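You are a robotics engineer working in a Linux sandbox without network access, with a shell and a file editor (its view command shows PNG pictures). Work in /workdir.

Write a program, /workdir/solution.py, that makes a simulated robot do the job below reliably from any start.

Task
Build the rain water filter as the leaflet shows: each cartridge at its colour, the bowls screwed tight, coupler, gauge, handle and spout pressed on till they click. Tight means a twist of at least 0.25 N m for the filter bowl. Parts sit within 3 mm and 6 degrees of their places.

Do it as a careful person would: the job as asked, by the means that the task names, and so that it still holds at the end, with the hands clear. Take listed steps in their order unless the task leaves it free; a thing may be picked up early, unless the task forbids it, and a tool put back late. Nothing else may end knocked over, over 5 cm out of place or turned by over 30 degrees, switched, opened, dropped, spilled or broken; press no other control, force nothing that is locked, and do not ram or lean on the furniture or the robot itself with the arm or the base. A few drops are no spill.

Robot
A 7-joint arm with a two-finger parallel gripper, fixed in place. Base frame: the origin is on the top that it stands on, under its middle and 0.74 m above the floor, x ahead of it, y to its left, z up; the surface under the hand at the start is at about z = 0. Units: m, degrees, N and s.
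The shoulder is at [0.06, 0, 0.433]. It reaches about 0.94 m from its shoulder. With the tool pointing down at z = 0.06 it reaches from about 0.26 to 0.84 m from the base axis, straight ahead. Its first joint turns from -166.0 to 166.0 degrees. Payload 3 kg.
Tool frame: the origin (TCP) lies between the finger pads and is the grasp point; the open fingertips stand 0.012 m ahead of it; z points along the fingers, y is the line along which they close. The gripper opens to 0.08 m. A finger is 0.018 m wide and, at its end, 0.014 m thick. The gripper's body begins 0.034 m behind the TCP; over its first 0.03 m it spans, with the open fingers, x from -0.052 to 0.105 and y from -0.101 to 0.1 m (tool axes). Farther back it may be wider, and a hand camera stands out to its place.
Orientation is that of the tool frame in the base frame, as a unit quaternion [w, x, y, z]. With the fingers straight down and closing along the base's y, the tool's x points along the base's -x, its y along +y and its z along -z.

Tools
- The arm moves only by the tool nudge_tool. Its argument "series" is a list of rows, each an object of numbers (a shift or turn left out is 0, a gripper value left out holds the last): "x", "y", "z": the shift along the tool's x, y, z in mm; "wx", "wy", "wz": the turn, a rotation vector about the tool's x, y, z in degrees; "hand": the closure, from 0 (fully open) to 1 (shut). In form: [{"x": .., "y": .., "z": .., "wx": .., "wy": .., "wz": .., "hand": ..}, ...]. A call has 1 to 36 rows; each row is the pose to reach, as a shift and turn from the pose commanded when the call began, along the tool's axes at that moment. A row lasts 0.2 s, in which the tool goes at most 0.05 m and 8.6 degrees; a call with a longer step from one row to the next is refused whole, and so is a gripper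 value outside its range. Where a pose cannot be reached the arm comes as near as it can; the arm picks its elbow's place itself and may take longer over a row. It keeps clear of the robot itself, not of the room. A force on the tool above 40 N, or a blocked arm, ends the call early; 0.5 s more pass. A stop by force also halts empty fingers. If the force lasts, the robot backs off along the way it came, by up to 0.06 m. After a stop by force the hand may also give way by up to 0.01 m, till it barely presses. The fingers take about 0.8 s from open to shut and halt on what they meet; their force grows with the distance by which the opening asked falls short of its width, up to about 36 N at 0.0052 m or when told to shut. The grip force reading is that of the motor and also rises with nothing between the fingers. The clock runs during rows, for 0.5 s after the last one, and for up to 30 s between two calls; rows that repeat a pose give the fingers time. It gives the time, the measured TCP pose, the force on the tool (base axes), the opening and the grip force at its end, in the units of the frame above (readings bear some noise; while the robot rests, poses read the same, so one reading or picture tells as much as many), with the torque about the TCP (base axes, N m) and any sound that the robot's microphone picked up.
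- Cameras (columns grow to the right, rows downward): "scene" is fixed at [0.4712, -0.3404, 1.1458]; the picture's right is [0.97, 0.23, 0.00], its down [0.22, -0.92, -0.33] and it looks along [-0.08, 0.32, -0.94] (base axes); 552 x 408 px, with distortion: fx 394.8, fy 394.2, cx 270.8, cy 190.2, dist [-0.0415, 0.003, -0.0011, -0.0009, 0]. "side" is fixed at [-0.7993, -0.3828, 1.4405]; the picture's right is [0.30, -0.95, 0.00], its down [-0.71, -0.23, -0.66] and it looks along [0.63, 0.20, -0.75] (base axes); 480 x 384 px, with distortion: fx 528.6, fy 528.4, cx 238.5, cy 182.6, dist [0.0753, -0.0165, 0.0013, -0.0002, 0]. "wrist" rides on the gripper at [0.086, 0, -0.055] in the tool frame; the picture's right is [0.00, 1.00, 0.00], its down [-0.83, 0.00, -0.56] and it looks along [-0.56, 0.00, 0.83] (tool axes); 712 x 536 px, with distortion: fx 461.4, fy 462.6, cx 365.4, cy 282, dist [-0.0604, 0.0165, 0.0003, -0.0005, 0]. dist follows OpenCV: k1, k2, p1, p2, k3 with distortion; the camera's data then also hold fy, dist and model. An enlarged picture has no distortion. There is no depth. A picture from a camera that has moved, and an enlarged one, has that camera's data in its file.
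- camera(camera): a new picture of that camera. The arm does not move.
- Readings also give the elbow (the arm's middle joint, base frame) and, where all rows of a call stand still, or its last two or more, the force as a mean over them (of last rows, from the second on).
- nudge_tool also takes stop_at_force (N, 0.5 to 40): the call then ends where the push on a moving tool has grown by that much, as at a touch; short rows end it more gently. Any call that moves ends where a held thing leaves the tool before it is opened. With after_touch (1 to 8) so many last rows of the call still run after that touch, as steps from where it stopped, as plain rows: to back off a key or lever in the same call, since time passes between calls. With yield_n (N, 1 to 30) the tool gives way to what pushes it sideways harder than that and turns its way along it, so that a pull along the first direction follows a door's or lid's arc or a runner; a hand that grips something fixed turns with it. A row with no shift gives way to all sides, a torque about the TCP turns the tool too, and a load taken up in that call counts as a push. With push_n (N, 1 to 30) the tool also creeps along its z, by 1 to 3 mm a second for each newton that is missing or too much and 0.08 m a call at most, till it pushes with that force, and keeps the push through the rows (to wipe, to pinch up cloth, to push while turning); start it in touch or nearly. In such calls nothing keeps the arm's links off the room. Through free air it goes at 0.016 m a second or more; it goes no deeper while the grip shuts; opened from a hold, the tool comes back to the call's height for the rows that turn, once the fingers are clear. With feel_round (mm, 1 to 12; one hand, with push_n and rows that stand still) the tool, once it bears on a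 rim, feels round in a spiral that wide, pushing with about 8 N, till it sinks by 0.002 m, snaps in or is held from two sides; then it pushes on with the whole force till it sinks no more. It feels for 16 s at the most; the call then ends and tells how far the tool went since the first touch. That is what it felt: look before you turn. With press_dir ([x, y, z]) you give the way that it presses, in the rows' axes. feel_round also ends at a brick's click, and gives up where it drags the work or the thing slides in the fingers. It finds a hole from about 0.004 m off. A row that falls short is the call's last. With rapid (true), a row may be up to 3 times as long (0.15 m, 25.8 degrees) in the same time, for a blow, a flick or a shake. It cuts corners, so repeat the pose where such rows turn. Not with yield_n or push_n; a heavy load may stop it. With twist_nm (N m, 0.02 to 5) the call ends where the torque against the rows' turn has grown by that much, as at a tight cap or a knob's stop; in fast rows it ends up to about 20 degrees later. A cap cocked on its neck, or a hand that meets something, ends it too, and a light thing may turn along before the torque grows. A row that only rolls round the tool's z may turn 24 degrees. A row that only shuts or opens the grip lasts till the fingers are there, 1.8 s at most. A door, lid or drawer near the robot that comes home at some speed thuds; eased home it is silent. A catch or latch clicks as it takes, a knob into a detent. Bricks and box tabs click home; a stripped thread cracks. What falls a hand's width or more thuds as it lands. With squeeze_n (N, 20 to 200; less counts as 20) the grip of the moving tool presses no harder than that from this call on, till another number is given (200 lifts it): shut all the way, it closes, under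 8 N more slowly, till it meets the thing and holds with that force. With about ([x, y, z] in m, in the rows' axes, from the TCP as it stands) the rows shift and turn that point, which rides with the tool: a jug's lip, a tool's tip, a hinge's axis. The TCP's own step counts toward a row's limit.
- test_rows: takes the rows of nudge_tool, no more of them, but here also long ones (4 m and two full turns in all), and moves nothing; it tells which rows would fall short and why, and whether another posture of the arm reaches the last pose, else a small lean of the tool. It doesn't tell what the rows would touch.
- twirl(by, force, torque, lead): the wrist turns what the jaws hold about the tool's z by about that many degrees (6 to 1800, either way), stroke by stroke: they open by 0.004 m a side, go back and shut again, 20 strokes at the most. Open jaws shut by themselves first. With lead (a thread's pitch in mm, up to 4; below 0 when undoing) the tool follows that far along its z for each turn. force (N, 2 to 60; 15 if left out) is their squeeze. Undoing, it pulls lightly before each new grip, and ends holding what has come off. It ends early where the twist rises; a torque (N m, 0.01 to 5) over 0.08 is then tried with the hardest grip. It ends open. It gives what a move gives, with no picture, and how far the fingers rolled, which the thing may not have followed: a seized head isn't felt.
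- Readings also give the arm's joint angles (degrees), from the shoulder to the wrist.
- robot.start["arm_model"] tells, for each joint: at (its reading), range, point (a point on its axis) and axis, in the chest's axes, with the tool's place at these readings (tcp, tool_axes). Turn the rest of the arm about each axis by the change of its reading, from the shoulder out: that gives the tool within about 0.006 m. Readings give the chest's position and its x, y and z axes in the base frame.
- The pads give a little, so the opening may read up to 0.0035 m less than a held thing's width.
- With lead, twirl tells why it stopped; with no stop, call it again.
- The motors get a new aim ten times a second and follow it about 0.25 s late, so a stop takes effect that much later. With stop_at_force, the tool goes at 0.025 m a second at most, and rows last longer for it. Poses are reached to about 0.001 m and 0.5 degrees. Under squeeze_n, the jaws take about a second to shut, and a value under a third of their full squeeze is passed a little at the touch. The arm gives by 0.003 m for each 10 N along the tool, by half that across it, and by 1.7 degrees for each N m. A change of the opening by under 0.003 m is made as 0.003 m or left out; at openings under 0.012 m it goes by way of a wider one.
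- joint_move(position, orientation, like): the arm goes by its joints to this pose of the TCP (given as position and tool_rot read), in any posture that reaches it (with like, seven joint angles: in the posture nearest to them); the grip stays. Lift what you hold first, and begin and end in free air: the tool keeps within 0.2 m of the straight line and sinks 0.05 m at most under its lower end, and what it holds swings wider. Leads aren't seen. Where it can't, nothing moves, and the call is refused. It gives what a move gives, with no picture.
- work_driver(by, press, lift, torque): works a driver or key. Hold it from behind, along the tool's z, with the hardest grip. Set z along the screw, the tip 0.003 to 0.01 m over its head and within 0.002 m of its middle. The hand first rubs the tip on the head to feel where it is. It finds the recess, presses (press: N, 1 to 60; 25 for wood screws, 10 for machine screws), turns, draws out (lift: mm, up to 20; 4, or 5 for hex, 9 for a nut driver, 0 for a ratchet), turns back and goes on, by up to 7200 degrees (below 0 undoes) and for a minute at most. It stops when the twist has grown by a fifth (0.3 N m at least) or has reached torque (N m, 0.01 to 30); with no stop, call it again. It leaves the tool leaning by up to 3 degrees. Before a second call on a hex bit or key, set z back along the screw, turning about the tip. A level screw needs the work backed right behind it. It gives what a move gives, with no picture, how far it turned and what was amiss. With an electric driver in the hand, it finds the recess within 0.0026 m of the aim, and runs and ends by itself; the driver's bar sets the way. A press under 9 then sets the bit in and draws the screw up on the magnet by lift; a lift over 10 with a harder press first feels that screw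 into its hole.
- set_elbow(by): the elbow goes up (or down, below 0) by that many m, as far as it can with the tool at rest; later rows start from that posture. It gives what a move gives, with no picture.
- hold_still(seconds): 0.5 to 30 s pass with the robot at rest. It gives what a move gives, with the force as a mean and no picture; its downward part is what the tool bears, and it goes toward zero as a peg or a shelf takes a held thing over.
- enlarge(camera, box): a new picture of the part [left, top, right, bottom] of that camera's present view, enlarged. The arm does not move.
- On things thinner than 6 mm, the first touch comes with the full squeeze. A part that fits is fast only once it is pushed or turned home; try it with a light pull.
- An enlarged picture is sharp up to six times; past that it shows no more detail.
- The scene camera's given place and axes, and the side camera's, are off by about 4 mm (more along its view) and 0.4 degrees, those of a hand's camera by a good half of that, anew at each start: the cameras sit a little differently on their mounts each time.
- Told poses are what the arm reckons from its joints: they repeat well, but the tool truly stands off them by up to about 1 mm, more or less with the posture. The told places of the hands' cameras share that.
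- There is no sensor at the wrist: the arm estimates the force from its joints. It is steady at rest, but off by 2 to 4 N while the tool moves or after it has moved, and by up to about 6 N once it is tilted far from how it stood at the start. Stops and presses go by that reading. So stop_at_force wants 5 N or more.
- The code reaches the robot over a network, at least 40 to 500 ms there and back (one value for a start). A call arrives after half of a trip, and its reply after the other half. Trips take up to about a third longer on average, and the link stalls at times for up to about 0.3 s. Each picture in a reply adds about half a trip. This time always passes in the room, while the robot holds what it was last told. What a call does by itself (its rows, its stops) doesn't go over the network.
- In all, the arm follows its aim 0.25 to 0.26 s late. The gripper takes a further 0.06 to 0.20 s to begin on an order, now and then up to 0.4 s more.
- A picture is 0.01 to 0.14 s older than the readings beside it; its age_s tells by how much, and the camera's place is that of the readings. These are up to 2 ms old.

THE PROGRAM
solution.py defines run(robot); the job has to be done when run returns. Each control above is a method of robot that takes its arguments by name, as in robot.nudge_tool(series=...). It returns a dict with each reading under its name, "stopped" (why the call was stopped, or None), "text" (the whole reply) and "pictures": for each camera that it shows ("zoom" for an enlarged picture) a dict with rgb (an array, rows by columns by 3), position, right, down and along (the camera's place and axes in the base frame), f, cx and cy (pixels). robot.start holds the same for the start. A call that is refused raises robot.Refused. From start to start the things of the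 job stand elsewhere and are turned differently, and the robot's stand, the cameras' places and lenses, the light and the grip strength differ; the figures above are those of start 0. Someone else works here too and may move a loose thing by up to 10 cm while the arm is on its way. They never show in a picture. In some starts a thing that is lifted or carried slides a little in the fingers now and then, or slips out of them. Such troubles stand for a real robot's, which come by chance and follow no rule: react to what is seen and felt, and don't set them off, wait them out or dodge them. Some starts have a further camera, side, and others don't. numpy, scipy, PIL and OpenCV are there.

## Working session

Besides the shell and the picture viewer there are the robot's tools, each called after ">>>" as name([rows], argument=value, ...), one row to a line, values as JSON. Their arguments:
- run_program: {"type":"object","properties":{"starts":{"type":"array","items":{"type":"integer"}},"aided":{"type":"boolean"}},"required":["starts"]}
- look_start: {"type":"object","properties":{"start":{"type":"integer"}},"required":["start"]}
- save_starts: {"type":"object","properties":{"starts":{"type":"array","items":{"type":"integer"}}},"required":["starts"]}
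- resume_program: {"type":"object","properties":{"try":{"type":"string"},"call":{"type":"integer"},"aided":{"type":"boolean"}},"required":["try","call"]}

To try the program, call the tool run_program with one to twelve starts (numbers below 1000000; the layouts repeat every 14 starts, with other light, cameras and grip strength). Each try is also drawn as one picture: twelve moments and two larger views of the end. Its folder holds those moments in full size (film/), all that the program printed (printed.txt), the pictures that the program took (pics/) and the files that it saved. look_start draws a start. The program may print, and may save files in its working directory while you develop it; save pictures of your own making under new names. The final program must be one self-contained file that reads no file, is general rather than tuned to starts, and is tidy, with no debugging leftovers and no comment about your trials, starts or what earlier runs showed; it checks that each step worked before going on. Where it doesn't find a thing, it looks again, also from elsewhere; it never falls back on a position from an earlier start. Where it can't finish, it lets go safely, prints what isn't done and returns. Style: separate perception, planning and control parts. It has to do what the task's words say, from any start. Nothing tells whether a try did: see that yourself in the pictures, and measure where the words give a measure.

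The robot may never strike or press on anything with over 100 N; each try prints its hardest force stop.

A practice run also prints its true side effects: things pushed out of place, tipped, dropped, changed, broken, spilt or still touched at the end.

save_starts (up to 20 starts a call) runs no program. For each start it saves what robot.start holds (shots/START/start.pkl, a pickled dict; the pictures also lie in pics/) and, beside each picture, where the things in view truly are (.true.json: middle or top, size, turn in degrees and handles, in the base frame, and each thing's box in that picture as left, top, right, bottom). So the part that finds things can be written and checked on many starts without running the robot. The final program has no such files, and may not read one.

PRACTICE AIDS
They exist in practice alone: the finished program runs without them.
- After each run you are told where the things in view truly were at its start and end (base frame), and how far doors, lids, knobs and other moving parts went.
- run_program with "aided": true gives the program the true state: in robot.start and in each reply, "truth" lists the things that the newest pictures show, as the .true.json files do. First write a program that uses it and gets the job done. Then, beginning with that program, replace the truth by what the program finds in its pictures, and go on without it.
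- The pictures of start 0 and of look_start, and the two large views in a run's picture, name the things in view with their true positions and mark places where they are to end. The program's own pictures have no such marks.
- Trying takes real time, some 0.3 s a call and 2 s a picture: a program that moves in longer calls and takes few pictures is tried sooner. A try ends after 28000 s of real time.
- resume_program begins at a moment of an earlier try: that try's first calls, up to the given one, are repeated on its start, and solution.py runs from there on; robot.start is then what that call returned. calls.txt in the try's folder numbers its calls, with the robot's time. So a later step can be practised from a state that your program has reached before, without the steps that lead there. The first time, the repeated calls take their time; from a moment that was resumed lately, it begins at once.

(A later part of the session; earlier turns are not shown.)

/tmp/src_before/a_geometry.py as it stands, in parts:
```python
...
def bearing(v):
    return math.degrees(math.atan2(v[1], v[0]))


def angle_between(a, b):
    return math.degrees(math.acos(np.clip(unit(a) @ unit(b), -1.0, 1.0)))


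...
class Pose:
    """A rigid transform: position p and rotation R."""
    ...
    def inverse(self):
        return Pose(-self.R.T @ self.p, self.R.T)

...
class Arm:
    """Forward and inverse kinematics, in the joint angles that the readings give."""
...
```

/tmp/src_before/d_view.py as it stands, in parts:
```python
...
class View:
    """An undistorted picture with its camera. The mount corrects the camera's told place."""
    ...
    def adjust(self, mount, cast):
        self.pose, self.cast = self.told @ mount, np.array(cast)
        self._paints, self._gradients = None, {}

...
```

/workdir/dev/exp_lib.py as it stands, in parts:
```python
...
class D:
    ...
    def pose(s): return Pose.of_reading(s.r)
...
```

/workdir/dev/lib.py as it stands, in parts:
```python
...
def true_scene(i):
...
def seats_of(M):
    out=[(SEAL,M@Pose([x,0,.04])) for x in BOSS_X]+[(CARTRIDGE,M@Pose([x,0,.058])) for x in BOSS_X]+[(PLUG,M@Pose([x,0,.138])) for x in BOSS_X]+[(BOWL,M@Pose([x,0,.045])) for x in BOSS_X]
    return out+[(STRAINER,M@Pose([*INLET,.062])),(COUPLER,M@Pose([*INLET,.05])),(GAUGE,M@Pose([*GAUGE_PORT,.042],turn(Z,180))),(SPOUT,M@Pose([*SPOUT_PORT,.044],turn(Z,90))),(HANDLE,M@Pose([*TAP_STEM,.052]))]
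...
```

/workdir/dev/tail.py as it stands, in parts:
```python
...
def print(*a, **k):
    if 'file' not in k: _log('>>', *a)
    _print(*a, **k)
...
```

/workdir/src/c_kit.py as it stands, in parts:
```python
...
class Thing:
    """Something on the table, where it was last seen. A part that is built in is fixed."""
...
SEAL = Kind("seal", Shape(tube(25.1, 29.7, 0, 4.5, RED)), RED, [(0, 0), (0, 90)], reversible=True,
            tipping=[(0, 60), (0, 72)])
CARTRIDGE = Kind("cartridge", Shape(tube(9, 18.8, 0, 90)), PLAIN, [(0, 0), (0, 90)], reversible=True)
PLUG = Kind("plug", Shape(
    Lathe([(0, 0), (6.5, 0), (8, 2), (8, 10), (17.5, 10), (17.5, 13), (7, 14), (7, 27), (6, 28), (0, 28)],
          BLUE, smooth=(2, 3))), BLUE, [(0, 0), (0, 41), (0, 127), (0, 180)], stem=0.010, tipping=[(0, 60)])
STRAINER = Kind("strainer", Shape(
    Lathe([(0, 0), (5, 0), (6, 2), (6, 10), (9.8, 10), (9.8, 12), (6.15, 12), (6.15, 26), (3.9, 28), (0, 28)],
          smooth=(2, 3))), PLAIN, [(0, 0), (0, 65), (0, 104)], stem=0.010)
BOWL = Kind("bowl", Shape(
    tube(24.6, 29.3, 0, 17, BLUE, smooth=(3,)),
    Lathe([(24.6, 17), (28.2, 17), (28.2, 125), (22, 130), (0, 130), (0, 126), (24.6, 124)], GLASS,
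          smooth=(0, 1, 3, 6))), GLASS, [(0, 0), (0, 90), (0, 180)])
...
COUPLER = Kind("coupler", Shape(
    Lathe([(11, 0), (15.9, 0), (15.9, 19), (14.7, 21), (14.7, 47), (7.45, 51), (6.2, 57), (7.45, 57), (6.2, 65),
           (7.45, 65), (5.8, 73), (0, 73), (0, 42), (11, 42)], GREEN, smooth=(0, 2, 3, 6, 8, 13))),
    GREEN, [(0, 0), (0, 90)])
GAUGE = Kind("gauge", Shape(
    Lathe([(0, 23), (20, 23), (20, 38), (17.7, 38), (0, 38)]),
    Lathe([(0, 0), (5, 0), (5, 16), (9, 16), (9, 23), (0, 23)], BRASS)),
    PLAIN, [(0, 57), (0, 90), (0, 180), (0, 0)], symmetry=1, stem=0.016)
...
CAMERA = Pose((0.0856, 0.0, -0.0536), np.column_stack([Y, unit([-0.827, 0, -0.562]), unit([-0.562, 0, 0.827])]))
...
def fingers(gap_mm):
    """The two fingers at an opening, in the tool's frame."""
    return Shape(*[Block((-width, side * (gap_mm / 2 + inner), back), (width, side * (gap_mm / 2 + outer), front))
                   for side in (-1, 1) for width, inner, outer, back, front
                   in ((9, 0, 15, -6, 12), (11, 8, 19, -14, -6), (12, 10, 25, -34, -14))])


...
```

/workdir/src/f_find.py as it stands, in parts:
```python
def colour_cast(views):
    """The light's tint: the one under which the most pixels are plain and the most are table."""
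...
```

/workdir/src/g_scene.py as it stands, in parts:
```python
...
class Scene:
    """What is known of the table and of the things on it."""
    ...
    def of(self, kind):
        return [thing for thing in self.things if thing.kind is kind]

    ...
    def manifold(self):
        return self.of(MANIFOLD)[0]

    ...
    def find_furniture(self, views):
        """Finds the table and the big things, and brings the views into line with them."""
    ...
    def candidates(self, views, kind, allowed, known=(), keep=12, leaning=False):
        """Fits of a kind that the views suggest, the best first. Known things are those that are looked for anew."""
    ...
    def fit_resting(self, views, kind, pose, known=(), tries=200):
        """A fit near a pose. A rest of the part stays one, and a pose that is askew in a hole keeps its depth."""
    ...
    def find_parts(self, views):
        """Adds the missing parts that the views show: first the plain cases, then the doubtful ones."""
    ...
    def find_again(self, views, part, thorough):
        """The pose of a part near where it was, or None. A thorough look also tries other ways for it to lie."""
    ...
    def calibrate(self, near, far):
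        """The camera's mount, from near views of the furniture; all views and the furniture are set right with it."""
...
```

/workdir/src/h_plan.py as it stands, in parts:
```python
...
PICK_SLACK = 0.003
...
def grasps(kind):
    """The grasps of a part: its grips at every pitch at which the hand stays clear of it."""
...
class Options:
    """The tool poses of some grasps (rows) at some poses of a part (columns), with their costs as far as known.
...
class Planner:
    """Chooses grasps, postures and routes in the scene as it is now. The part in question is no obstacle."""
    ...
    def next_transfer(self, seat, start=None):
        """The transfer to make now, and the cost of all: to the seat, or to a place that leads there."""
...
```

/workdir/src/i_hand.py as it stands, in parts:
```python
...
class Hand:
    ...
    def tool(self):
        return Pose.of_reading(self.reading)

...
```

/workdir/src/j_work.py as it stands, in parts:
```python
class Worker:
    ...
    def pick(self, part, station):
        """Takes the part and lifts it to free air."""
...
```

```bash
cd /workdir && cat src/e_fit.py src/d_view.py | head -260
```

```text
class Fit:
    """A fitted pose and the share of its edges that the pictures bear out."""

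    def __init__(self, pose, support):
        self.pose, self.support = pose, support


class Sighting:
    """How far the edges in a view lie from those of a shape at some pose (metres, at the shape)."""

    FAINT = 0.02  # edge strength that counts half

    def __init__(self, view, shape, pose, screens, window):
        self.points, pixels, normals = view.outline(shape, pose, screens)
        scale = view.pixel_size(pose(shape.centre))
        sigma = max(window / scale, 0.8)
        reach = int(2.5 * sigma) + 2
        profile = view.edge_profiles(pixels, normals, reach)
        middle = profile[:, 1:-1]
        peak = (middle >= profile[:, :-2]) & (middle > profile[:, 2:])
        merit = peak * middle / (middle + 3 * self.FAINT) * np.exp(-0.5 * (np.arange(1 - reach, reach) / sigma) ** 2)
        rows, pick = np.arange(len(pixels)), merit.argmax(1) + 1
        before, top, after = (profile[rows, pick + k] for k in (-1, 0, 1))
        fraction = np.clip(0.5 * (after - before) / np.maximum(2 * top - before - after, 1e-6), -0.5, 0.5)
        self.miss, self.sigma = (pick - reach + fraction) * scale, sigma * scale
        self.strength = (merit.max(1) > 0) * top ** 2 / (top ** 2 + self.FAINT ** 2)
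        self.slope = np.column_stack([((view.project(self.points + 1e-4 * way) - pixels) * normals).sum(1)
                                      for way in np.eye(3)]) * scale / 1e-4

    def jacobian(self, frame):
        """How the edges move for shifts along, and turns about, the axes of a frame."""
        return np.hstack([self.slope @ frame.R, np.cross(self.points - frame.p, self.slope) @ frame.R])

    def trust(self, moved):
        return self.strength * np.exp(-0.5 * ((self.miss - moved) / self.sigma) ** 2)


def doubt(shifts, turns):
    """Six spreads, from those of three shifts and of three turns in degrees. Zero holds one fast."""
    return np.concatenate([np.broadcast_to(shifts, 3), np.radians(np.broadcast_to(turns, 3))]) + 1e-9


def best_step(sightings, jacobians, offset, spread):
    """The robust least-squares step that meets the edges, for an offset that has a known spread."""
    step = np.zeros(len(offset))
    for _ in range(4):
        information, pull = np.eye(len(offset)), -offset / spread
        for sighting, jacobian in zip(sightings, jacobians):
            share = min(1.0, 60 / max(len(jacobian), 1))
            weight = sighting.trust(jacobian @ step) * share / (0.6 * sighting.sigma) ** 2
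            scaled = jacobian * spread
            information += scaled.T @ (scaled * weight[:, None])
            pull += scaled.T @ (sighting.miss * weight)
        step = np.linalg.solve(information, pull) * spread
    return step


def moved(pose, frame, offset):
    """A pose after three shifts along, and three turns (radians) about, the axes of a frame."""
    return pose.turned(Rotation.from_rotvec(frame.R @ offset[3:]).as_matrix(), frame.p).shifted(frame.R @ offset[:3])


class EdgeFitter:
    """Moves a shape till its edges lie on those of some views.

    The spread is the doubt of the first guess, in a frame: by default the base's axes at the shape's middle.
    The screens are (shape, pose) pairs that may hide it; with less than a share of it seen, its support drops.
    """

    def __init__(self, views, shape, guess, spread, frame=None, screens=(), least_seen=0.6):
        self.shape, self.guess, self.spread, self.screens, self.least_seen = shape, guess, spread, screens, least_seen
        self.frame = frame or Pose(guess(shape.centre))
        self.views = [view for view in views if view.contains(view.project(guess(shape.corners))).any()
                      or view.contains(view.project(guess(shape.centre)))]

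    def search(self, tries):
        """The offset, within the spread, at which the most edges are met: a shrinking random search."""
        random = np.random.default_rng(0)
        best, width = np.zeros(6), 1.6 * self.spread
        for blur in (0.0012, 0.0008, 0.0005):
            pose = moved(self.guess, self.frame, best)
            offsets = np.vstack([np.zeros(6), random.uniform(-1.3, 1.3, (tries, 6)) * width])
            turns = Rotation.from_rotvec(offsets[:, 3:] @ self.frame.R.T).as_matrix()
            pivot, pivots = self.frame(best[:3]), self.frame(best[:3] + offsets[:, None, :3])
            score = -0.006 * (((best + offsets) / self.spread) ** 2)[:, self.spread > 1e-8].sum(1)
            for view in self.views:
                points, _, normals = view.outline(self.shape, pose, self.screens)
                if len(points) < 8:
                    continue
                some = random.permutation(len(points))[:250]
                shifted = (points[some] - pivot) @ turns.transpose(0, 2, 1) + pivots
                strength = view.edge_strength(view.project(shifted), normals[some], blur / view.pixel_size(pose.p))
                score += (strength / (strength + Sighting.FAINT)).mean(1) / len(self.views)
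            best, width = best + offsets[score.argmax()], width * 0.33
        return best

    def refine(self, offset, windows=(0.0008, 0.0005, 0.0003, 0.0002)):
        for window in windows:
            pose = moved(self.guess, self.frame, offset)
            sightings = [Sighting(view, self.shape, pose, self.screens, window) for view in self.views]
            count = sum(len(sighting.miss) for sighting in sightings)
            if count < 12:
                return Fit(pose, 0.0)
            jacobians = [sighting.jacobian(Pose(self.frame(offset[:3]), self.frame.R)) for sighting in sightings]
            step = best_step(sightings, jacobians, offset, self.spread)
            offset = offset + step
        met = sum(sighting.trust(jacobian @ step).sum() for sighting, jacobian in zip(sightings, jacobians))
        unscreened = sum(len(view.outline(self.shape, pose)[0]) for view in self.views) if self.screens else 0
        return Fit(moved(self.guess, self.frame, offset), met / (max(count, self.least_seen * unscreened) + 6))

    def run(self, tries=1500):
        """The better of a fit from the guess and one from a search about it."""
        fits = [self.refine(np.zeros(6))] + ([self.refine(self.search(tries))] if tries else [])
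        return max(fits, key=lambda fit: fit.support)


def fit_mount(views, things, spread):
    """Corrects the views' cameras alike, together with some things that stand level; returns the correction."""
    spread = np.concatenate([spread] + [doubt((0.005, 0.005, 0), (0, 0, 2))] * len(things))
    offset, cameras, guesses = np.zeros(len(spread)), [view.pose for view in views], [thing.pose for thing in things]
    for window in (0.004, 0.003, 0.002, 0.0015, 0.001, 0.0007, 0.0005, 0.0003, 0.0002):
        sightings, jacobians = [], []
        for view, (index, thing) in itertools.product(views, enumerate(things, 1)):
            screens = [other.body for other in things if other is not thing]
            sightings.append(Sighting(view, *thing.body, screens, window))
            jacobians.append(np.zeros((len(sightings[-1].miss), len(spread))))
            jacobians[-1][:, :6] = -sightings[-1].jacobian(view.pose)
            jacobians[-1][:, 6 * index:6 * index + 6] = sightings[-1].jacobian(Pose(thing.pose.p))
        offset += best_step(sightings, jacobians, offset, spread)
        correction = moved(Pose(), Pose(), offset[:6])
        for view, camera in zip(views, cameras):
            view.pose = camera @ correction
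        for thing, guess, own in zip(things, guesses, offset[6:].reshape(-1, 6)):
            thing.pose = moved(guess, Pose(guess.p), own)
    return correction


# ======================================================================================
# Perception: pictures, finding things by their colours and fitting them to their edges
# ======================================================================================

class View:
    """An undistorted picture with its camera. The mount corrects the camera's told place."""

    # How warm (red against blue) and how green each paint looks under neutral light.
    TINTS = {PLAIN: (0.02, 0.0), GLASS: (-0.24, 0.0), BLUE: (-0.85, -0.06), GREEN: (-0.2, 0.3), RED: (0.85, -0.2),
             BRASS: (1.05, 0.2), WOOD: (0.56, 0.06), TABLE: (0.42, -0.01)}

    def __init__(self, picture, mount=None, cast=(0.05, -0.005), hand=()):
        self.rgb = np.asarray(picture["rgb"], np.uint8)
        axes = np.column_stack([picture["right"], picture["down"], picture["along"]])
        self.told = Pose(picture["position"], Rotation.from_matrix(axes).as_matrix())
        self.focal = np.array([picture["f"], picture.get("fy", picture["f"])])
        self.middle = np.array([picture["cx"], picture["cy"]])
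        self.size = np.array(self.rgb.shape[1::-1])
        self.hand = list(hand)  # (shape, pose) of the fingers
        self.adjust(mount or Pose(), cast)

    def adjust(self, mount, cast):
        self.pose, self.cast = self.told @ mount, np.array(cast)
        self._paints, self._gradients = None, {}

    def project(self, points):
        local = (points - self.pose.p) @ self.pose.R
        return local[..., :2] / np.maximum(local[..., 2:], 0.01) * self.focal + self.middle

    def contains(self, pixels, border=0.0):
        return ((pixels >= border) & (pixels <= self.size - 1 - border)).all(-1)

    def rays(self, pixels):
        return np.column_stack([(pixels - self.middle) / self.focal, np.ones(len(pixels))]) @ self.pose.R.T

    def at_height(self, pixels, z):
        """Where the rays of these pixels meet a level plane."""
        rays = self.rays(pixels)
        return self.pose.p + rays * ((z - self.pose.p[2]) / np.minimum(rays[:, 2], -1e-3))[:, None]

    def pixel_size(self, point):
        return np.linalg.norm(point - self.pose.p) / self.focal[0]

    def cells(self, pixels):
        """Rows and columns of pixels, and which of them lie in the picture."""
        column, row = np.moveaxis(np.clip(pixels + 0.5, 0, self.size - 1).astype(np.int32), -1, 0)
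        return row, column, self.contains(pixels)

    def tints(self):
        red, green, blue = np.moveaxis(np.log(cv2.GaussianBlur(self.rgb.astype(np.float32), (0, 0), 0.7) + 8), -1, 0)
        return np.dstack([red - blue, green - (red + blue) / 2])

    @property
    def paints(self):
        """For each paint, how likely it is at each pixel (0 to 255)."""
        if self._paints is None:
            warm, green = np.moveaxis(self.tints() - self.cast.astype(np.float32), -1, 0)
            fit = np.array([-((warm - w) / 0.14) ** 2 - ((green - g) / 0.045) ** 2
                            for w, g in map(self.TINTS.get, range(len(self.TINTS)))])
            odds = np.exp(fit - fit.max(0))
            self._paints = (255 * odds / odds.sum(0)).astype(np.uint8)
        return self._paints

    def visible(self, points, screens=()):
        """Which points are in the picture and not behind the fingers or another (shape, pose)."""
        seen = self.contains(self.project(points), 4)
        for shape, pose in [*self.hand, *screens]:
            back = pose.inverse()
            seen[seen] = ~shape.hides(back(points[seen]), back(self.pose.p), 0.001)
        return seen

    def outline(self, shape, pose, screens=()):
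        """The edge points of a shape that this view shows, their pixels, and their normals in the picture."""
        eye, scale = pose.inverse()(self.pose.p), self.pixel_size(pose(shape.centre))
        points, tangents = shape.edges(eye, max(5 * scale, min(shape.size / 40, 0.002)))
        keep = self.visible(pose(points), screens)
        keep[keep] = ~shape.hides(points[keep], eye)
        points, tangents = pose(points[keep]), tangents[keep] @ pose.R.T
        pixels = self.project(points)
        along = self.project(points + scale * tangents) - pixels
        keep = np.linalg.norm(along, axis=1) > 0.15
        return points[keep], pixels[keep], unit(along[keep])[:, ::-1] * [1, -1]

    def tone(self):
        return np.sqrt(cv2.GaussianBlur(self.rgb.astype(np.float32), (0, 0), 0.7) / 255 + 0.02)

    def edge_profiles(self, pixels, normals, reach):
        """Edge strength across each edge point, for offsets from -reach to reach pixels."""
        if len(pixels) == 0:
            return np.zeros((0, 2 * reach + 1))
        offsets = np.arange(-reach - 1, reach + 2)
        line = pixels[:, None] + offsets[:, None] * normals[:, None]
        tangents = normals[:, None, ::-1] * [1, -1]
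        tone = sum(cv2.remap(self.tone, (line + side * tangents).astype(np.float32), None,
                             cv2.INTER_LINEAR, borderMode=cv2.BORDER_REPLICATE) for side in (-1.5, 0, 1.5)) / 3
        step = tone[:, 2:] - tone[:, :-2]
        grey = step.mean(-1, keepdims=True)
        return np.sqrt(grey[..., 0] ** 2 + 2 * ((step - grey) ** 2).sum(-1))

    def edge_strength(self, pixels, normals, blur):
        """Strength of edges with the given normals within about blur pixels of the pixels (h, n, 2)."""
        blur = max(round(blur * 2) / 2, 0.5)
        if blur not in self._gradients:
            self._gradients = dict(list(self._gradients.items())[-2:])
            dx, dy = (cv2.Sobel(self.tone, cv2.CV_32F, *order) / 4 for order in ((1, 0), (0, 1)))
            dx, dy = (1.4 * d - 0.85 * d.mean(-1, keepdims=True) for d in (dx, dy))
            tensor = np.dstack([(dx * dx - dy * dy).sum(-1), 2 * (dx * dy).sum(-1)])
            tensor /= np.sqrt(np.linalg.norm(tensor, axis=-1, keepdims=True)) + 0.01
            self._gradients[blur] = cv2.GaussianBlur(tensor, (0, 0), blur) * np.sqrt(max(blur, 1))
        tensor = cv2.remap(self._gradients[blur], pixels.astype(np.float32), None, cv2.INTER_LINEAR)
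        nx, ny = normals.T
        return np.maximum(tensor[..., 0] * (nx * nx - ny * ny) + tensor[..., 1] * 2 * nx * ny, 0)
```

```bash
cd /workdir && ls runs/043_start131/pics | tail -40 | tr '\n' ' '; echo; sed -n '690,760p' runs/043_start131/calls.txt | cut -c1-150; cat runs/043_start131/pics/$(ls runs/043_start131/pics | grep json | tail -1)
```

```text
740_zoom.json 740_zoom.png 749_zoom.json 749_zoom.png 751_zoom.json 751_zoom.png 774_zoom.json 774_zoom.png 779_zoom.json 779_zoom.png 781_zoom.json 781_zoom.png 792_zoom.json 792_zoom.png 794_zoom.json 794_zoom.png 806_zoom.json 806_zoom.png 815_zoom.json 815_zoom.png 818_zoom.json 818_zoom.png 820_zoom.json 820_zoom.png 824_zoom.json 824_zoom.png 829_zoom.json 829_zoom.png 834_zoom.json 834_zoom.png 836_zoom.json 836_zoom.png 839_zoom.json 839_zoom.png 843_zoom.json 843_zoom.png 850_zoom.json 850_zoom.png 852_zoom.json 852_zoom.png 
690 1556.2 s joint_move
691 1556.4 s test_rows
692 1556.5 s enlarge
693 1561.8 s nudge_tool
694 1562.0 s enlarge
695 1563.9 s nudge_tool
696 1567.8 s nudge_tool
697 1569.5 s nudge_tool
698 1571.1 s nudge_tool
699 1572.7 s nudge_tool
700 1574.4 s nudge_tool
701 1576.0 s nudge_tool
702 1577.7 s nudge_tool
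703 1579.3 s nudge_tool
704 1580.8 s nudge_tool
705 1582.2 s nudge_tool
706 1583.4 s nudge_tool
707 1584.7 s nudge_tool
708 1585.9 s nudge_tool
709 1587.0 s nudge_tool
710 1589.0 s nudge_tool
711 1590.8 s nudge_tool
712 1592.2 s nudge_tool
713 1593.7 s nudge_tool
714 1594.9 s nudge_tool
715 1596.4 s nudge_tool
716 1601.4 s nudge_tool
717 1601.7 s enlarge
718 1604.4 s nudge_tool
719 1608.1 s joint_move
720 1611.9 s joint_move
721 1612.1 s test_rows
722 1612.2 s enlarge
723 1615.3 s nudge_tool
724 1615.4 s enlarge
725 1619.4 s nudge_tool
726 1621.1 s nudge_tool
727 1622.8 s nudge_tool
728 1626.9 s nudge_tool
729 1628.7 s joint_move
730 1630.8 s joint_move
731 1633.4 s joint_move
732 1635.6 s joint_move
733 1635.8 s test_rows
734 1635.9 s enlarge
735 1640.5 s nudge_tool
736 1640.7 s enlarge
737 1643.8 s nudge_tool
738 1651.2 s nudge_tool
739 1653.0 s nudge_tool
740 1655.0 s nudge_tool
741 1657.1 s nudge_tool
742 1658.7 s nudge_tool
743 1660.2 s nudge_tool
744 1661.4 s nudge_tool
745 1662.9 s nudge_tool
746 1667.6 s nudge_tool
747 1668.8 s joint_move
748 1668.9 s enlarge
749 1670.9 s nudge_tool
750 1673.0 s joint_move
751 1675.5 s joint_move
752 1677.2 s joint_move
753 1678.7 s joint_move
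754 1681.5 s joint_move
755 1682.5 s joint_move
756 1682.7 s test_rows
757 1682.8 s enlarge
758 1685.9 s nudge_tool
759 1688.3 s joint_move
760 1688.4 s enlarge
{"position": [0.1483, -0.1788, 0.2696], "right": [0.9663, -0.2571, -0.0033], "down": [-0.2416, -0.9122, 0.3309], "along": [-0.0881, -0.3189, -0.9436], "f": 440.3, "cx": 365.0, "cy": 281.4, "age_s": 0.024}
```

```bash
cd /workdir && sed -n '757,860p' runs/043_start131/calls.txt | awk '{printf "%s:%s ", $1, substr($4,1,3)}'; echo; cat > /tmp/a.py <<'E'
import cv2,numpy as np
ims=[]
for n in (774,779,781,792,794,806,815,852):
    im=cv2.imread(f'/workdir/runs/043_start131/pics/{n}_zoom.png'); im=cv2.resize(im,(480,361))[::-1,::-1].copy(); cv2.putText(im,str(n),(3,14),0,.5,(0,255,255),1); ims.append(im)
cv2.imwrite('/tmp/m.png',np.vstack([np.hstack(ims[:4]),np.hstack(ims[4:])]))
E
python /tmp/a.py
```

```text
757:enl 758:nud 759:joi 760:enl 761:joi 762:enl 763:joi 764:joi 765:joi 766:enl 767:joi 768:joi 769:joi 770:enl 771:joi 772:joi 773:joi 774:joi 775:enl 776:joi 777:enl 778:joi 779:joi 780:enl 781:joi 782:joi 783:joi 784:enl 785:joi 786:joi 787:joi 788:joi 789:joi 790:joi 791:enl 792:joi 793:enl 794:joi 795:joi 796:joi 797:joi 
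```

View /tmp/m.png

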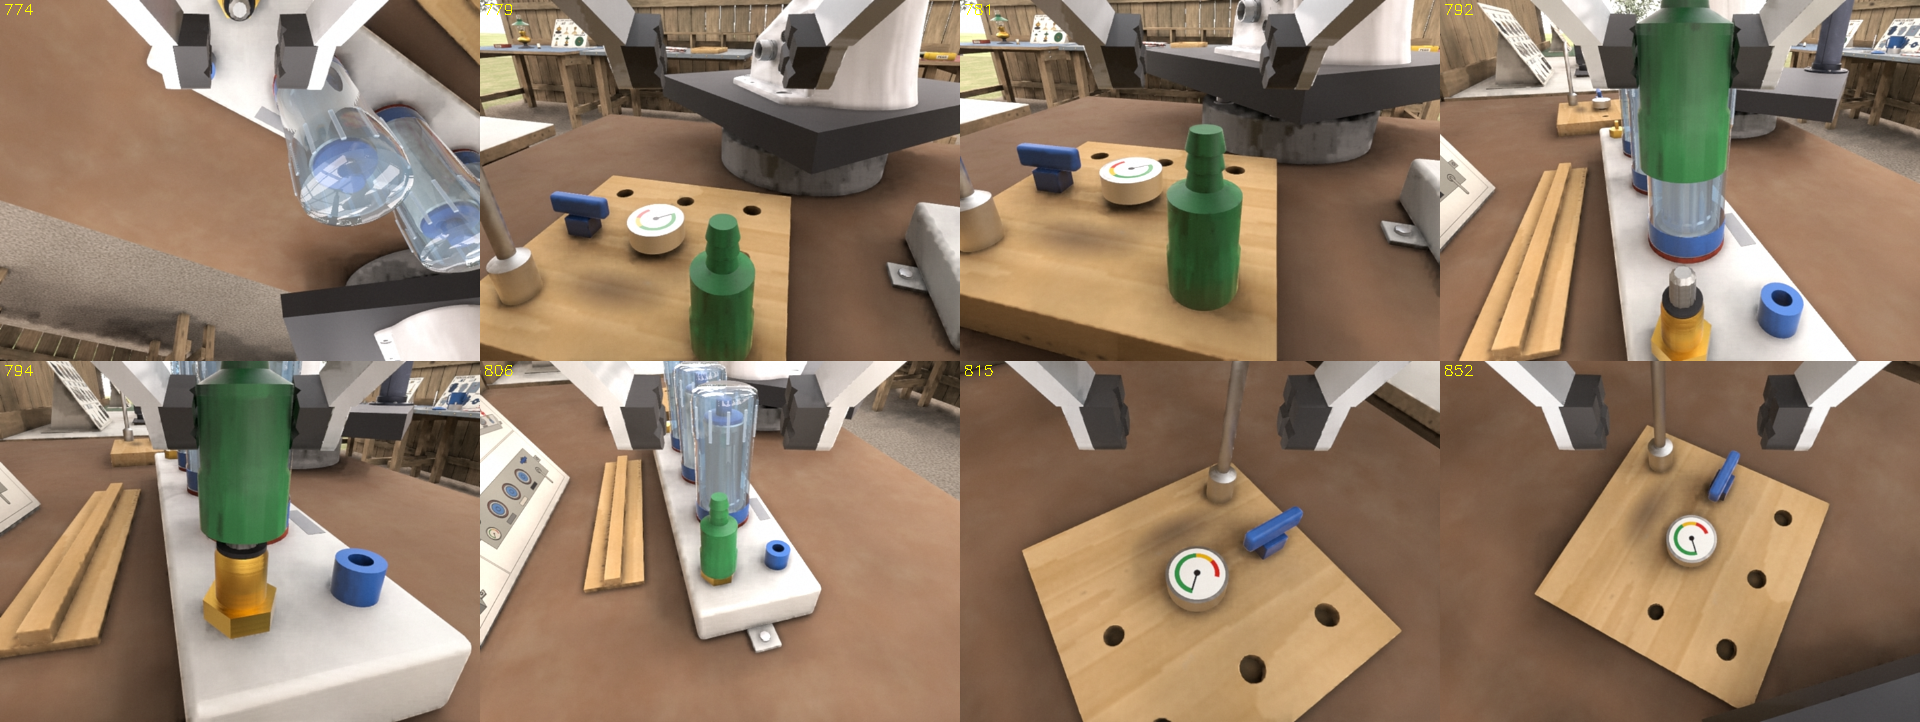

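```bash
cd /workdir && cat > /tmp/a.py <<'E'
exec(open('/workdir/dev/lib.py').read())
def fview(run,n,mount=None):
    j=json.load(open(f'/workdir/runs/{run}/pics/{n}_zoom.json')); j['rgb']=cv2.imread(f'/workdir/runs/{run}/pics/{n}_zoom.png')[...,::-1].copy()
    v=View(j,mount); v.n=n; return v
S=true_scene(5); g=S.of(GAUGE)[0]; print(g.pose.p, bearing(g.pose.R[:,0]))
S.things=[t for t in S.things if t.kind not in (PLUG,STRAINER,COUPLER,SEAL,BOWL,CARTRIDGE)]
p0=g.pose
for n in (815,818,820,824,829,834,852):
    v=fview('043_start131',n)
    g.pose=p0
    def near(points,slack): return np.linalg.norm(points-g.centre,axis=1)<0.03+slack
    f=S.fit_resting([v],GAUGE,g.pose,[g])
    C=S.candidates([v],GAUGE,near,[g],keep=6,leaning=True)
    r=S.find_again([v],g,True)
    print(n,'rest %.2f'%f.support,(f.pose.p*1000).round(1),[( '%.2f'%c.support,(c.pose.p*1000).round(),round(angle_between(c.pose.axis,Z))) for c in C[:3]],'->',r and ((r.p*1000).round(1),round(angle_between(r.axis,Z)),round(bearing(r.R[:,0]))))
E
python /tmp/a.py; cat dev/t4.py
```

```text
[ 0.119 -0.247  0.009] -132.0
815 rest 0.81 [ 114.7 -248.1    9.1] [('0.43', array([ 117., -268.,   29.]), 56)] -> (array([ 114.7, -248.1,    9.1]), 0, -131)
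818 rest 0.72 [ 115.3 -250.7    9.1] [] -> (array([ 115.3, -250.7,    9.1]), 0, -131)
820 rest 0.58 [ 115.7 -245.1    9.2] [] -> (array([ 115.7, -245.1,    9.2]), 0, -131)
824 rest 0.61 [ 121.5 -245.3    9. ] [] -> (array([ 121.5, -245.3,    9. ]), 0, -132)
829 rest 0.65 [ 121.1 -250.6    9. ] [('0.39', array([ 132., -226.,   21.]), 48), ('0.38', array([ 124., -239.,   20.]), 28)] -> (array([ 121.1, -250.6,    9. ]), 0, -131)
834 rest 0.81 [ 115.7 -250.6    9.1] [('0.42', array([ 126., -270.,    7.]), 38), ('0.38', array([ 125., -270.,    8.]), 39), ('0.41', array([ 112., -247.,   25.]), 0)] -> (array([ 115.7, -250.6,    9.1]), 0, -131)
852 rest 0.85 [ 114.9 -246.2    9.3] [('0.48', array([ 119., -252.,   18.]), 16), ('0.42', array([ 111., -273.,   16.]), 53), ('0.41', array([ 120., -250.,   30.]), 20)] -> (array([ 114.9, -246.2,    9.3]), 0, -131)
exec(open('/workdir/dev/lib.py').read())
arm=Arm(pickle.load(open('/workdir/shots/0/start.pkl','rb')))
tl=lambda st:angle_between(st.tool.axis,-Z)
def go(P,st,held=None):
    global q,s
    t=time.time(); pts=hand_points()
    if held: pts=np.concatenate([pts,st.grasp.pose.inverse()(held.kind.shape.points(.012))])
    r=P.route(q,st.posture,pts); s+=('' if r and len(r)<3 else '{%s}'%(r and len(r)))+('{%.0fs}'%(time.time()-t) if time.time()-t>3 else '')
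    if not r: pickle.dump((q,st.posture,pts,[(t.kind.name,t.pose.p,t.pose.R) for t in S.things if t is not held],S.table),open('/tmp/nr%d_%d.pkl'%(i,len(s)),'wb'))
    q=st.posture
for i in map(int,sys.argv[1:]):
    S=true_scene(i); s=''; T0=time.time(); q=np.array([36.5,-6.5,3.1,137.3,.5,49.2,39.3]); seats=seats_of(S.manifold.pose)
    for part in S.of(PLUG):
        P=Planner(arm,S,part)
        if Planner(arm,S.with_things([Thing(k,p,True) for k,p in seats[3:6]]),part).next_transfer(seats[7][1])[1]>5.5:
            tr=P.out_of_the_way(part.centre,6.0)
            if tr: s+=' move(%d,%d)%.1f'%(*part.pose.p[:2]*1000,tr.cost); part.pose=tr.place.pose; continue
            t=time.time(); r=P.raking(seats[6][1],S.of(COUPLER)[0]); s+=' rake(%d,%d)'%tuple(part.pose.p[:2]*1000)
            if r:
                tr=r; d=(tr.place.tool.p-tr.place.work[len(tr.place.work)//2].p)*[1,1,0]; go(Planner(arm,S),tr.pick); go(Planner(arm,S,S.of(COUPLER)[0]),tr.place,S.of(COUPLER)[0]); s+='w%.0f'%(1000*tr.pick.grasp.width); s+='%.1f(%.0f)>%s[%.0fs]'%(tr.cost,tl(tr.place),(d[:2]*1000).round(),time.time()-t); part.pose=part.pose.shifted(d)
            else: s+='FAIL'
    for k,seat in seats:
        part=[t for t in S.of(k) if not t.fixed]; part=min(part,key=lambda t:np.linalg.norm(t.centre-seat.p)) if k is not CARTRIDGE else [t for t in part if t.name.startswith(['mesh','sed','carb'][3-len(part)])][0]
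        s+=' '+k.name[:3]; seat=swivelled(k,seat) if k is SPOUT else seat; goal=seat.shifted(Z*.018) if k is SEAL else seat
        for step in range(3):
            t=time.time(); P=Planner(arm,S,part); tr,c=P.next_transfer(goal)
            if tr is None: s+=':FAIL(%d,%d)'%tuple(part.pose.p[:2]*1000); break
            s+=':%.1f'%tr.cost+('(%.0f>%.0f)'%(tl(tr.pick),tl(tr.place)) if tl(tr.pick)+tl(tr.place)>5 else '')+('[%.0fs]'%(time.time()-t) if time.time()-t>4 else '')
            go(Planner(arm,S),tr.pick); go(P,tr.place,part); part.pose=tr.place.pose
            if np.linalg.norm(part.pose.p-goal.p)<1e-6: break
        part.pose=seat; part.fixed=True
        if k is SEAL: st=Planner(arm,S,part).reach(SEAL_PRESSES,SEAL.alike(seat)); s+='+%.1f(%.0f)'%(st.cost,tl(st)) if st else '+FAIL'
        if k is BOWL: st=Planner(arm,S,part).screwing(seat); s+='+%.1f(%.0f)/%d'%(st.cost,tl(st),15*len(st.work)) if st else '+FAIL'
    print(i,s,'%.0fs'%(time.time()-T0),flush=True)
```

```bash
cd /workdir && cat >> dev/lib.py <<'E'
def fview(run,n,mount=None,cast=(0.05,-0.005),gap=80):
    j=json.load(open(f'/workdir/runs/{run}/pics/{n:03d}_zoom.json')); j['rgb']=cv2.imread(f'/workdir/runs/{run}/pics/{n:03d}_zoom.png')[...,::-1].copy()
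    v=View(j,mount,cast); v.hand=[(fingers(gap),v.told@CAMERA.inverse())]; v.n=n; return v
def fpics(run): return sorted(int(f.split('/')[-1].split('_')[0]) for f in glob.glob(f'/workdir/runs/{run}/pics/*_zoom.png'))
def fsurvey(run):
    N=fpics(run); views=[fview(run,n) for n in N[:7]]; cast=colour_cast(views); S=Scene()
    for v in views: v.adjust(Pose(),cast)
    S.find_furniture(views); near=[fview(run,n,None,cast) for n in N[7:14]]; mount=S.calibrate(near,views); S.find_parts(views+near)
    return S,mount,cast,views+near
E
cat > /tmp/a.py <<'E'
exec(open('/workdir/dev/lib.py').read())
run='043_start131'
S,mount,cast,V=fsurvey(run); print(cast,mount.p)
for t in S.things: print(t.kind.name,(t.pose.p*1000).round(),round(angle_between(t.pose.axis,Z)),round(bearing(t.pose.R[:,0])),t.doubtful)
g=S.of(GAUGE)[0]
S.things=[t for t in S.things if t.kind not in (PLUG,STRAINER,COUPLER,SEAL,BOWL,CARTRIDGE)]
for n in (815,818,820,824,829,834,852):
    v=fview(run,n,mount,cast,52)
    def near(points,slack): return np.linalg.norm(points-g.centre,axis=1)<0.03+slack
    f=S.fit_resting([v],GAUGE,g.pose,[g])
    C=S.candidates([v],GAUGE,near,[g],keep=6,leaning=True)
    r=S.find_again([v],g,True)
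    print(n,'rest %.2f'%f.support,(f.pose.p*1000).round(1),[( '%.2f'%c.support,(c.pose.p*1000).round(),round(angle_between(c.pose.axis,Z))) for c in C[:3]],'->',r and ((r.p*1000).round(1),round(angle_between(r.axis,Z)),round(bearing(r.R[:,0]))))
    if r: g.pose=r
E
python /tmp/a.py; cat src/f_find.py
```

```text
[0.06 0.  ] [ 0.0039  0.0002 -0.0004]
stand [0. 0. 0.] 0 0 False
manifold [378.  73.  -0.] 0 45 False
block of fittings [ 121. -248.    0.] 0 -132 False
rack [454.  -9.  -0.] 0 41 False
leaflet [669. -94.   0.] 0 36 False
bowl [695. 361.   1.] 0 3 False
bowl [620. 397.  30.] 91 -43 False
bowl [736. 309.  30.] 91 161 True
seal [455.  -9.  17.] 0 -25 False
seal [526.  54.  16.] 0 -162 False
seal [384. -71.  17.] 0 -95 False
coupler [ 206. -243.   24.] 0 150 False
plug [253.  88.   1.] 0 -106 False
plug [ 271. -224.   -0.] 0 13 False
plug [ 368. -203.    1.] 0 18 False
cartridge [611. 201.   1.] 0 -103 True
cartridge [376. 298.   0.] 0 71 True
gauge [ 118. -248.    8.] 0 -132 True
handle [  77. -294.   25.] 0 -132 False
strainer [  35. -351.   -0.] 0 1 True
cartridge [581. 286.  -0.] 0 65 True
spout [ 122. -337.    7.] 0 -133 True
815 rest 0.81 [ 118.4 -247.4    9.3] [('0.81', array([ 118., -247.,    9.]), 0)] -> (array([ 118.4, -247.4,    9.3]), 0, -131)
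818 rest 0.72 [ 117.7 -247.6    9.2] [('0.40', array([ 133., -260.,   22.]), 51)] -> (array([ 117.7, -247.6,    9.2]), 0, -132)
820 rest 0.57 [ 118.7 -247.6    9.4] [] -> (array([ 118.7, -247.6,    9.4]), 0, -131)
824 rest 0.60 [ 118.9 -248.3    9.2] [] -> (array([ 118.9, -248.3,    9.2]), 0, -132)
829 rest 0.65 [ 117.9 -248.2    9.1] [('0.38', array([ 124., -239.,   21.]), 28)] -> (array([ 117.9, -248.2,    9.1]), 0, -131)
834 rest 0.80 [ 118.  -247.5    9.3] [('0.81', array([ 118., -247.,    9.]), 0)] -> (array([ 118. , -247.5,    9.3]), 0, -131)
852 rest 0.84 [ 118.5 -247.8    9.4] [('0.38', array([ 114., -269.,   20.]), 45), ('0.43', array([ 123., -249.,    8.]), 7), ('0.43', array([ 120., -244.,   25.]), 0)] -> (array([ 118.5, -247.8,    9.4]), 0, -131)
def colour_cast(views):
    """The light's tint: the one under which the most pixels are plain and the most are table."""
    tints = np.concatenate([view.tints()[::3, ::3].reshape(-1, 2) for view in views])
    cell, low = np.array([0.01, 0.003]), np.array([-1.0, -0.3])
    counts = ndimage.gaussian_filter(np.histogram2d(*((tints - low) / cell).T, np.arange(201) - 0.5)[0], 1.5)
    casts = np.mgrid[-25:35, -25:25].reshape(2, -1).T * cell
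    plain, table = (ndimage.map_coordinates(counts, ((casts + View.TINTS[paint] - low) / cell).T, order=1)
                    for paint in (PLAIN, TABLE))
    return casts[(plain * table).argmax()]


class Cover:
    """What the known things take up of a view: how high they stand, and in which paints."""

    def __init__(self, view, things, table=None):
        self.view = view
        self.top = np.full(view.rgb.shape[:2], -1.0, np.float32)
        self.paints = np.zeros((len(View.TINTS),) + self.top.shape, np.uint8)
        if table is not None:
            on_table = np.zeros(self.top.shape, np.uint8)
            self._fill(on_table, table, 1, 0)
            self.paints[:, on_table == 0] = 1
        hulls = [(paint, thing.pose(points)) for thing in things for paint, points in thing.kind.shape.hulls]
        for paint, points in sorted(hulls, key=lambda hull: hull[1][:, 2].max()):
            self._fill(self.top, points, points[:, 2].max(), 0.001)
            for alike in {PLAIN: (PLAIN, GLASS), GLASS: (PLAIN, GLASS, BLUE), BLUE: (PLAIN, GLASS, BLUE),
                          GREEN: (PLAIN, GREEN)}.get(paint, (paint,)):
                self._fill(self.paints[alike], points, 1, 0.003)
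        for shape, pose in view.hand:
            for _, points in shape.hulls:
                self._fill(self.top, pose(points), 9.0, 0.003)

    def _fill(self, image, points, value, skin):
        points = points[(points - self.view.pose.p) @ self.view.pose.axis > 0.02]
        if len(points) > 2:
            hull = cv2.convexHull(np.round(self.view.project(points)).astype(np.int32))
            cv2.fillConvexPoly(image, hull, float(value))
            cv2.polylines(image, [hull], True, float(value), 1 + int(2 * skin / self.view.pixel_size(points.mean(0))))

    def evidence(self, pixels, heights, paints):
        """How well points at some pixels and heights show their paints, and whether the view can tell."""
        row, column, inside = self.view.cells(pixels)
        telling = inside & (heights > self.top[row, column] - 0.004) & (self.paints[paints, row, column] == 0)
        return self.view.paints[paints, row, column] / np.float32(255), telling


class Plan:
    """The paints that some views show on a level plane: from -0.5 to 0.5, and 0 where none can tell."""

    CELL, CORNER, CELLS = 0.004, np.array([-0.5, -1.15]), (576, 450)

    def __init__(self, covers, height):
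        rows, columns = np.indices(self.CELLS)
        points = np.dstack([np.dstack([columns, rows]) * self.CELL + self.CORNER, np.full(self.CELLS, height)])
        paints = np.arange(len(View.TINTS))[:, None, None]
        total, count, least = np.float32(0), np.float32(0), np.float32(0.5)
        for cover in covers:
            shown, telling = cover.evidence(cover.view.project(points), height, paints)
            total, count = total + (shown - 0.5) * telling, count + telling
            least = np.where(telling, np.minimum(least, shown - 0.5), least)
        self.paints = np.where(count > 0, (total / np.maximum(count, 1) + least) / 2, 0).astype(np.float32)

    def table_corners(self):
        """The rectangle of the table's size that has the robot's base well inside and holds the most bare table."""
        bare = cv2.resize(self.paints[TABLE], None, fx=0.5, fy=0.5, interpolation=cv2.INTER_AREA)
        cell, best = 2 * self.CELL, (-np.inf, None)
        middles = np.dstack([*np.indices(bare.shape)[::-1] * cell + self.CORNER[:, None, None], 0 * bare])
        half = int(np.linalg.norm(TABLE_TOP[0]) / cell) + 1
        for R in (turn(Z, yaw) for yaw in np.arange(0, 180, 1.5)):
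            outline = np.int32((TABLE_TOP @ R.T)[:, :2] / cell + half + 0.5)
            inside = cv2.fillConvexPoly(np.zeros((2 * half + 1,) * 2, np.float32), outline, 1.0)
            score = cv2.filter2D(bare, -1, inside / inside.sum(), borderType=cv2.BORDER_CONSTANT)
            score[(np.abs(middles @ R) > TABLE_TOP[2] - 0.11)[..., :2].any(-1)] = -1.0
            if score.max() > best[0]:
                best = (score.max(), TABLE_TOP @ R.T + middles.reshape(-1, 3)[score.argmax()])
        return best[1]

    def match(self, kind):
        """The pose at which the top of a big, flat thing best fits the plan."""
        points, normals, paints = kind.shape.surface(self.CELL / 2)
        order = [index for index in np.argsort(points[:, 2]) if normals[index, 2] > 0.7]
        half = int(kind.shape.size / self.CELL) + 6
        best = (-np.inf, None)
        for yaw in range(0, 360 // len(kind.twins), 3):
            top = np.full((2 * half + 1,) * 2, -1)
            columns, rows = np.round(points[order] @ turn(Z, yaw).T / self.CELL + half).astype(int).T[:2]
            top[rows, columns] = paints[order]
            halo = ndimage.binary_dilation(top >= 0, iterations=5) & ~ndimage.binary_dilation(top >= 0)
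            score = 0.0
            for paint in np.unique(paints):
                weights = (top == paint) / (top == paint).sum()
                weights = weights - halo / halo.sum() if paint == kind.paint else 0.3 * weights
                score = score + cv2.filter2D(self.paints[paint], -1, weights, borderType=cv2.BORDER_CONSTANT)
            if score.max() > best[0]:
                row, column = np.unravel_index(score.argmax(), score.shape)
                best = (score.max(), Pose([*(np.array([column, row]) * self.CELL + self.CORNER), 0], turn(Z, yaw)))
        return best


class PaintSearch:
    """Looks for things of a kind: poses at which its paints fill its outline and end there."""

    def __init__(self, kind, covers, random):
        self.kind, self.covers, self.random = kind, covers, random
        points, normals, paints = kind.shape.surface(kind.shape.size / 24)
        rank = self.random.random(len(points)) * np.bincount(paints)[paints] ** 0.6
        some = np.argsort(rank)[:220]
        self.points, self.normals, self.paints = points[some], normals[some], paints[some]
        self.halo = 0.001 + 0.03 * kind.shape.size

    def scores(self, R, p):
        """A score up to 1 for each pose, and how many views' worth of evidence it rests on."""
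        points = self.points @ R.transpose(0, 2, 1) + p[:, None]
        normals = self.normals @ R.transpose(0, 2, 1)
        outward = circle(1.0, 0.35)[:, :2]
        sums = np.zeros((4, len(p)))
        for cover in self.covers:
            view = cover.view
            near = np.flatnonzero(view.contains(view.project(points[:, :8])).any(1))
            pixels, heights, sight = view.project(points[near]), points[near, :, 2], view.pose.p - p[near]
            area = np.maximum(np.einsum("hni,hi->hn", normals[near], sight), 0) + 1e-9
            shown, telling = cover.evidence(pixels, heights, self.paints)
            weight = telling * area / area.sum(1, keepdims=True)
            sums[:2, near] += [(weight * shown).sum(1), weight.sum(1)]
            rim = np.arange(len(near))[:, None], (pixels @ outward.T).argmax(1)
            halo = 1.5 + self.halo * view.focal[0] / np.linalg.norm(sight, axis=1)
            shown, telling = cover.evidence(pixels[rim] + halo[:, None, None] * outward, heights[rim], self.kind.paint)
            sums[2:, near] += [(telling * shown).mean(1), telling.mean(1)]
        return (sums[0] - sums[2] * (sums[1] + 0.1) / (sums[3] + 0.1)) / (sums[1] + 0.15), sums[1]

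    def score(self, pose):
        return tuple(float(value[0]) for value in self.scores(pose.R[None], pose.p[None]))

    def proposals(self, rests, level, allowed, count):
        """Resting poses that put some point of the thing on an unexplained pixel of its paint."""
        own = self.points[self.paints == self.kind.paint]
        found = [(np.zeros((0, 3, 3)), np.zeros((0, 3)))]
        for cover in self.covers:
            free = (cover.view.paints[self.kind.paint] > 150) & (cover.paints[self.kind.paint] == 0) & (cover.top < 1)
            free = cv2.morphologyEx(free.astype(np.uint8), cv2.MORPH_OPEN, np.ones((2, 2), np.uint8))
            pixels = np.argwhere(free)[:, ::-1].astype(float)
            pixels = pixels[allowed(cover.view.at_height(pixels, self.kind.shape.size / 4), self.kind.shape.size)]
            if len(pixels) == 0:
                continue
            pixels = self.random.choice(pixels, min(count // len(self.covers), 3 * len(pixels)))
            rest = self.random.integers(len(rests), size=len(pixels))
            yaws = Rotation.from_rotvec(np.outer(self.random.uniform(0, 2 * np.pi, len(pixels)), Z)).as_matrix()
            R = yaws @ np.array([pose.R for pose in rests])[rest]
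            foot = np.array([pose.p[2] for pose in rests])[rest]
            arm = np.einsum("hij,hj->hi", R, self.random.choice(own, len(pixels)))
            p = cover.view.at_height(pixels, foot + arm[:, 2]) - arm
            p = cover.view.at_height(pixels, level(p + R @ self.kind.shape.centre) + foot + arm[:, 2]) - arm
            keep = allowed(p + R @ self.kind.shape.centre, 0.0)
            found.append((R[keep], p[keep]))
        return joined(found)

    def polish(self, pose):
        """Slides and turns a pose on its top to the best score near it. One that leans may also tilt."""
        best, width, size, leans = -1.0, 0.3, self.kind.shape.size, self.kind.leans(pose)
        spread = [size / 2, size / 2, size / 3 if leans else 0.006 * (pose.p[2] > 0.012), 0.6 * leans, 0.6 * leans, 1.0]
        for _ in range(9 if leans else 5):
            moves = np.vstack([np.zeros(6), self.random.normal(size=(40, 6)) * width]) * spread
            turns = Rotation.from_rotvec(moves[:, 3:]).as_matrix()
            centre = pose(self.kind.shape.centre)
            R, p = turns @ pose.R, centre + turns @ (pose.p - centre) + moves[:, :3]
            scores = self.scores(R, p)[0]
            best, pose = scores.max(), Pose(p[scores.argmax()], R[scores.argmax()])
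            width *= 0.75 if leans else 0.55
        return best, pose

    def run(self, rests, allowed, level, seeds, keep, count=2400):
        """Distinct (score, pose) pairs, the best first. The seeds are poses that are likely anyway."""
        R, p = joined([self.proposals(rests, level, allowed, count), *[(pose.R[None], pose.p[None]) for pose in seeds]])
        if len(p) == 0:
            return []
        scores, centres = self.scores(R, p)[0], p + R @ self.kind.shape.centre
        found = []
        while len(found) < keep and scores.max() > 0.1:
            best = scores.argmax()
            found.append(self.polish(Pose(p[best], R[best])))
            near = np.linalg.norm(centres - centres[best], axis=1) < self.kind.shape.size
            alike = (R[:, :, 2] @ R[best][:, 2] > 0.85) & (self.kind.round | (R[:, :, 0] @ R[best][:, 0] > 0.7))
            scores[near] -= 0.1
            scores[near & alike] = -1.0
        return sorted(found, key=lambda pair: -pair[0])
```

```bash
cd /workdir && cat > /tmp/a.py <<'E'
exec(open('/workdir/dev/lib.py').read())
run='043_start131'
S,mount,cast,V=fsurvey(run)
arm=Arm(pickle.load(open('/workdir/shots/0/start.pkl','rb')))
g=S.of(GAUGE)[0]
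S.things=[t for t in S.things if t.kind not in (PLUG,STRAINER,COUPLER,SEAL,BOWL,CARTRIDGE)]
seats=seats_of(S.manifold.pose)
S.things+=[Thing(k,p,True) for k,p in seats[:14]]
goal=seats[14][1]
tl=lambda st:angle_between(st.tool.axis,-Z)
for n in (None,815,818,820,834,852):
    if n: g.pose=S.find_again([fview(run,n,mount,cast,52)],g,True)
    P=Planner(arm,S,g); t=time.time(); tr,c=P.next_transfer(goal)
    print(n,(g.pose.p*1000).round(1),bearing(g.pose.R[:,0]),c,tr and (tr.cost,tl(tr.pick),tl(tr.place),tr.pick.grasp.width,tr.place.pose.p),time.time()-t)
    some=[x for x in grasps(GAUGE) if x.inserts]
    a=Options(P,some,[g.pose],slack=PICK_SLACK); b=Options(P,some,[goal]); print('  picks',np.isfinite(a.costs).sum(),'places',np.isfinite(b.costs).sum(),'both',np.isfinite(a.costs+b.costs).sum())
E
python /tmp/a.py
```

```text
None [ 118.2 -248.2    8.4] -131.74561860656135 4.321331636945439 (np.float64(1.743271619649768), 0.0, 0.0, 0.04, array([ 0.23, -0.47,  0.  ])) 1.9966728687286377
  picks 104 places 156 both 9
815 [ 118.4 -247.4    9.3] -130.74561860656135 4.203801585627838 (np.float64(4.203801585627838), 0.0, 0.0, 0.04, array([0.4852, 0.2207, 0.042 ])) 0.07173633575439453
  picks 102 places 156 both 12
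818 [ 117.7 -247.6    9.2] -131.74561860656138 4.210593469279287 (np.float64(4.210593469279287), 0.0, 0.0, 0.04, array([0.4852, 0.2207, 0.042 ])) 0.07025146484375
  picks 96 places 156 both 7
820 [ 118.7 -247.6    9.4] -130.74561860656135 4.280630128906996 (np.float64(1.7025701116113248), 0.0, 0.0, 0.04, array([ 0.23, -0.47,  0.  ])) 1.7402269840240479
  picks 104 places 156 both 12
834 [ 118.  -247.5    9.3] -130.74561860656135 4.280262806099021 (np.float64(1.702202788803349), 0.0, 0.0, 0.04, array([ 0.23, -0.47,  0.  ])) 1.7145874500274658
  picks 100 places 156 both 11
852 [ 118.5 -247.8    9.4] -130.74561860656135 4.279672882193416 (np.float64(1.7016128648977444), 0.0, 0.0, 0.04, array([ 0.23, -0.47,  0.  ])) 1.7080378532409668
  picks 103 places 156 both 11
```

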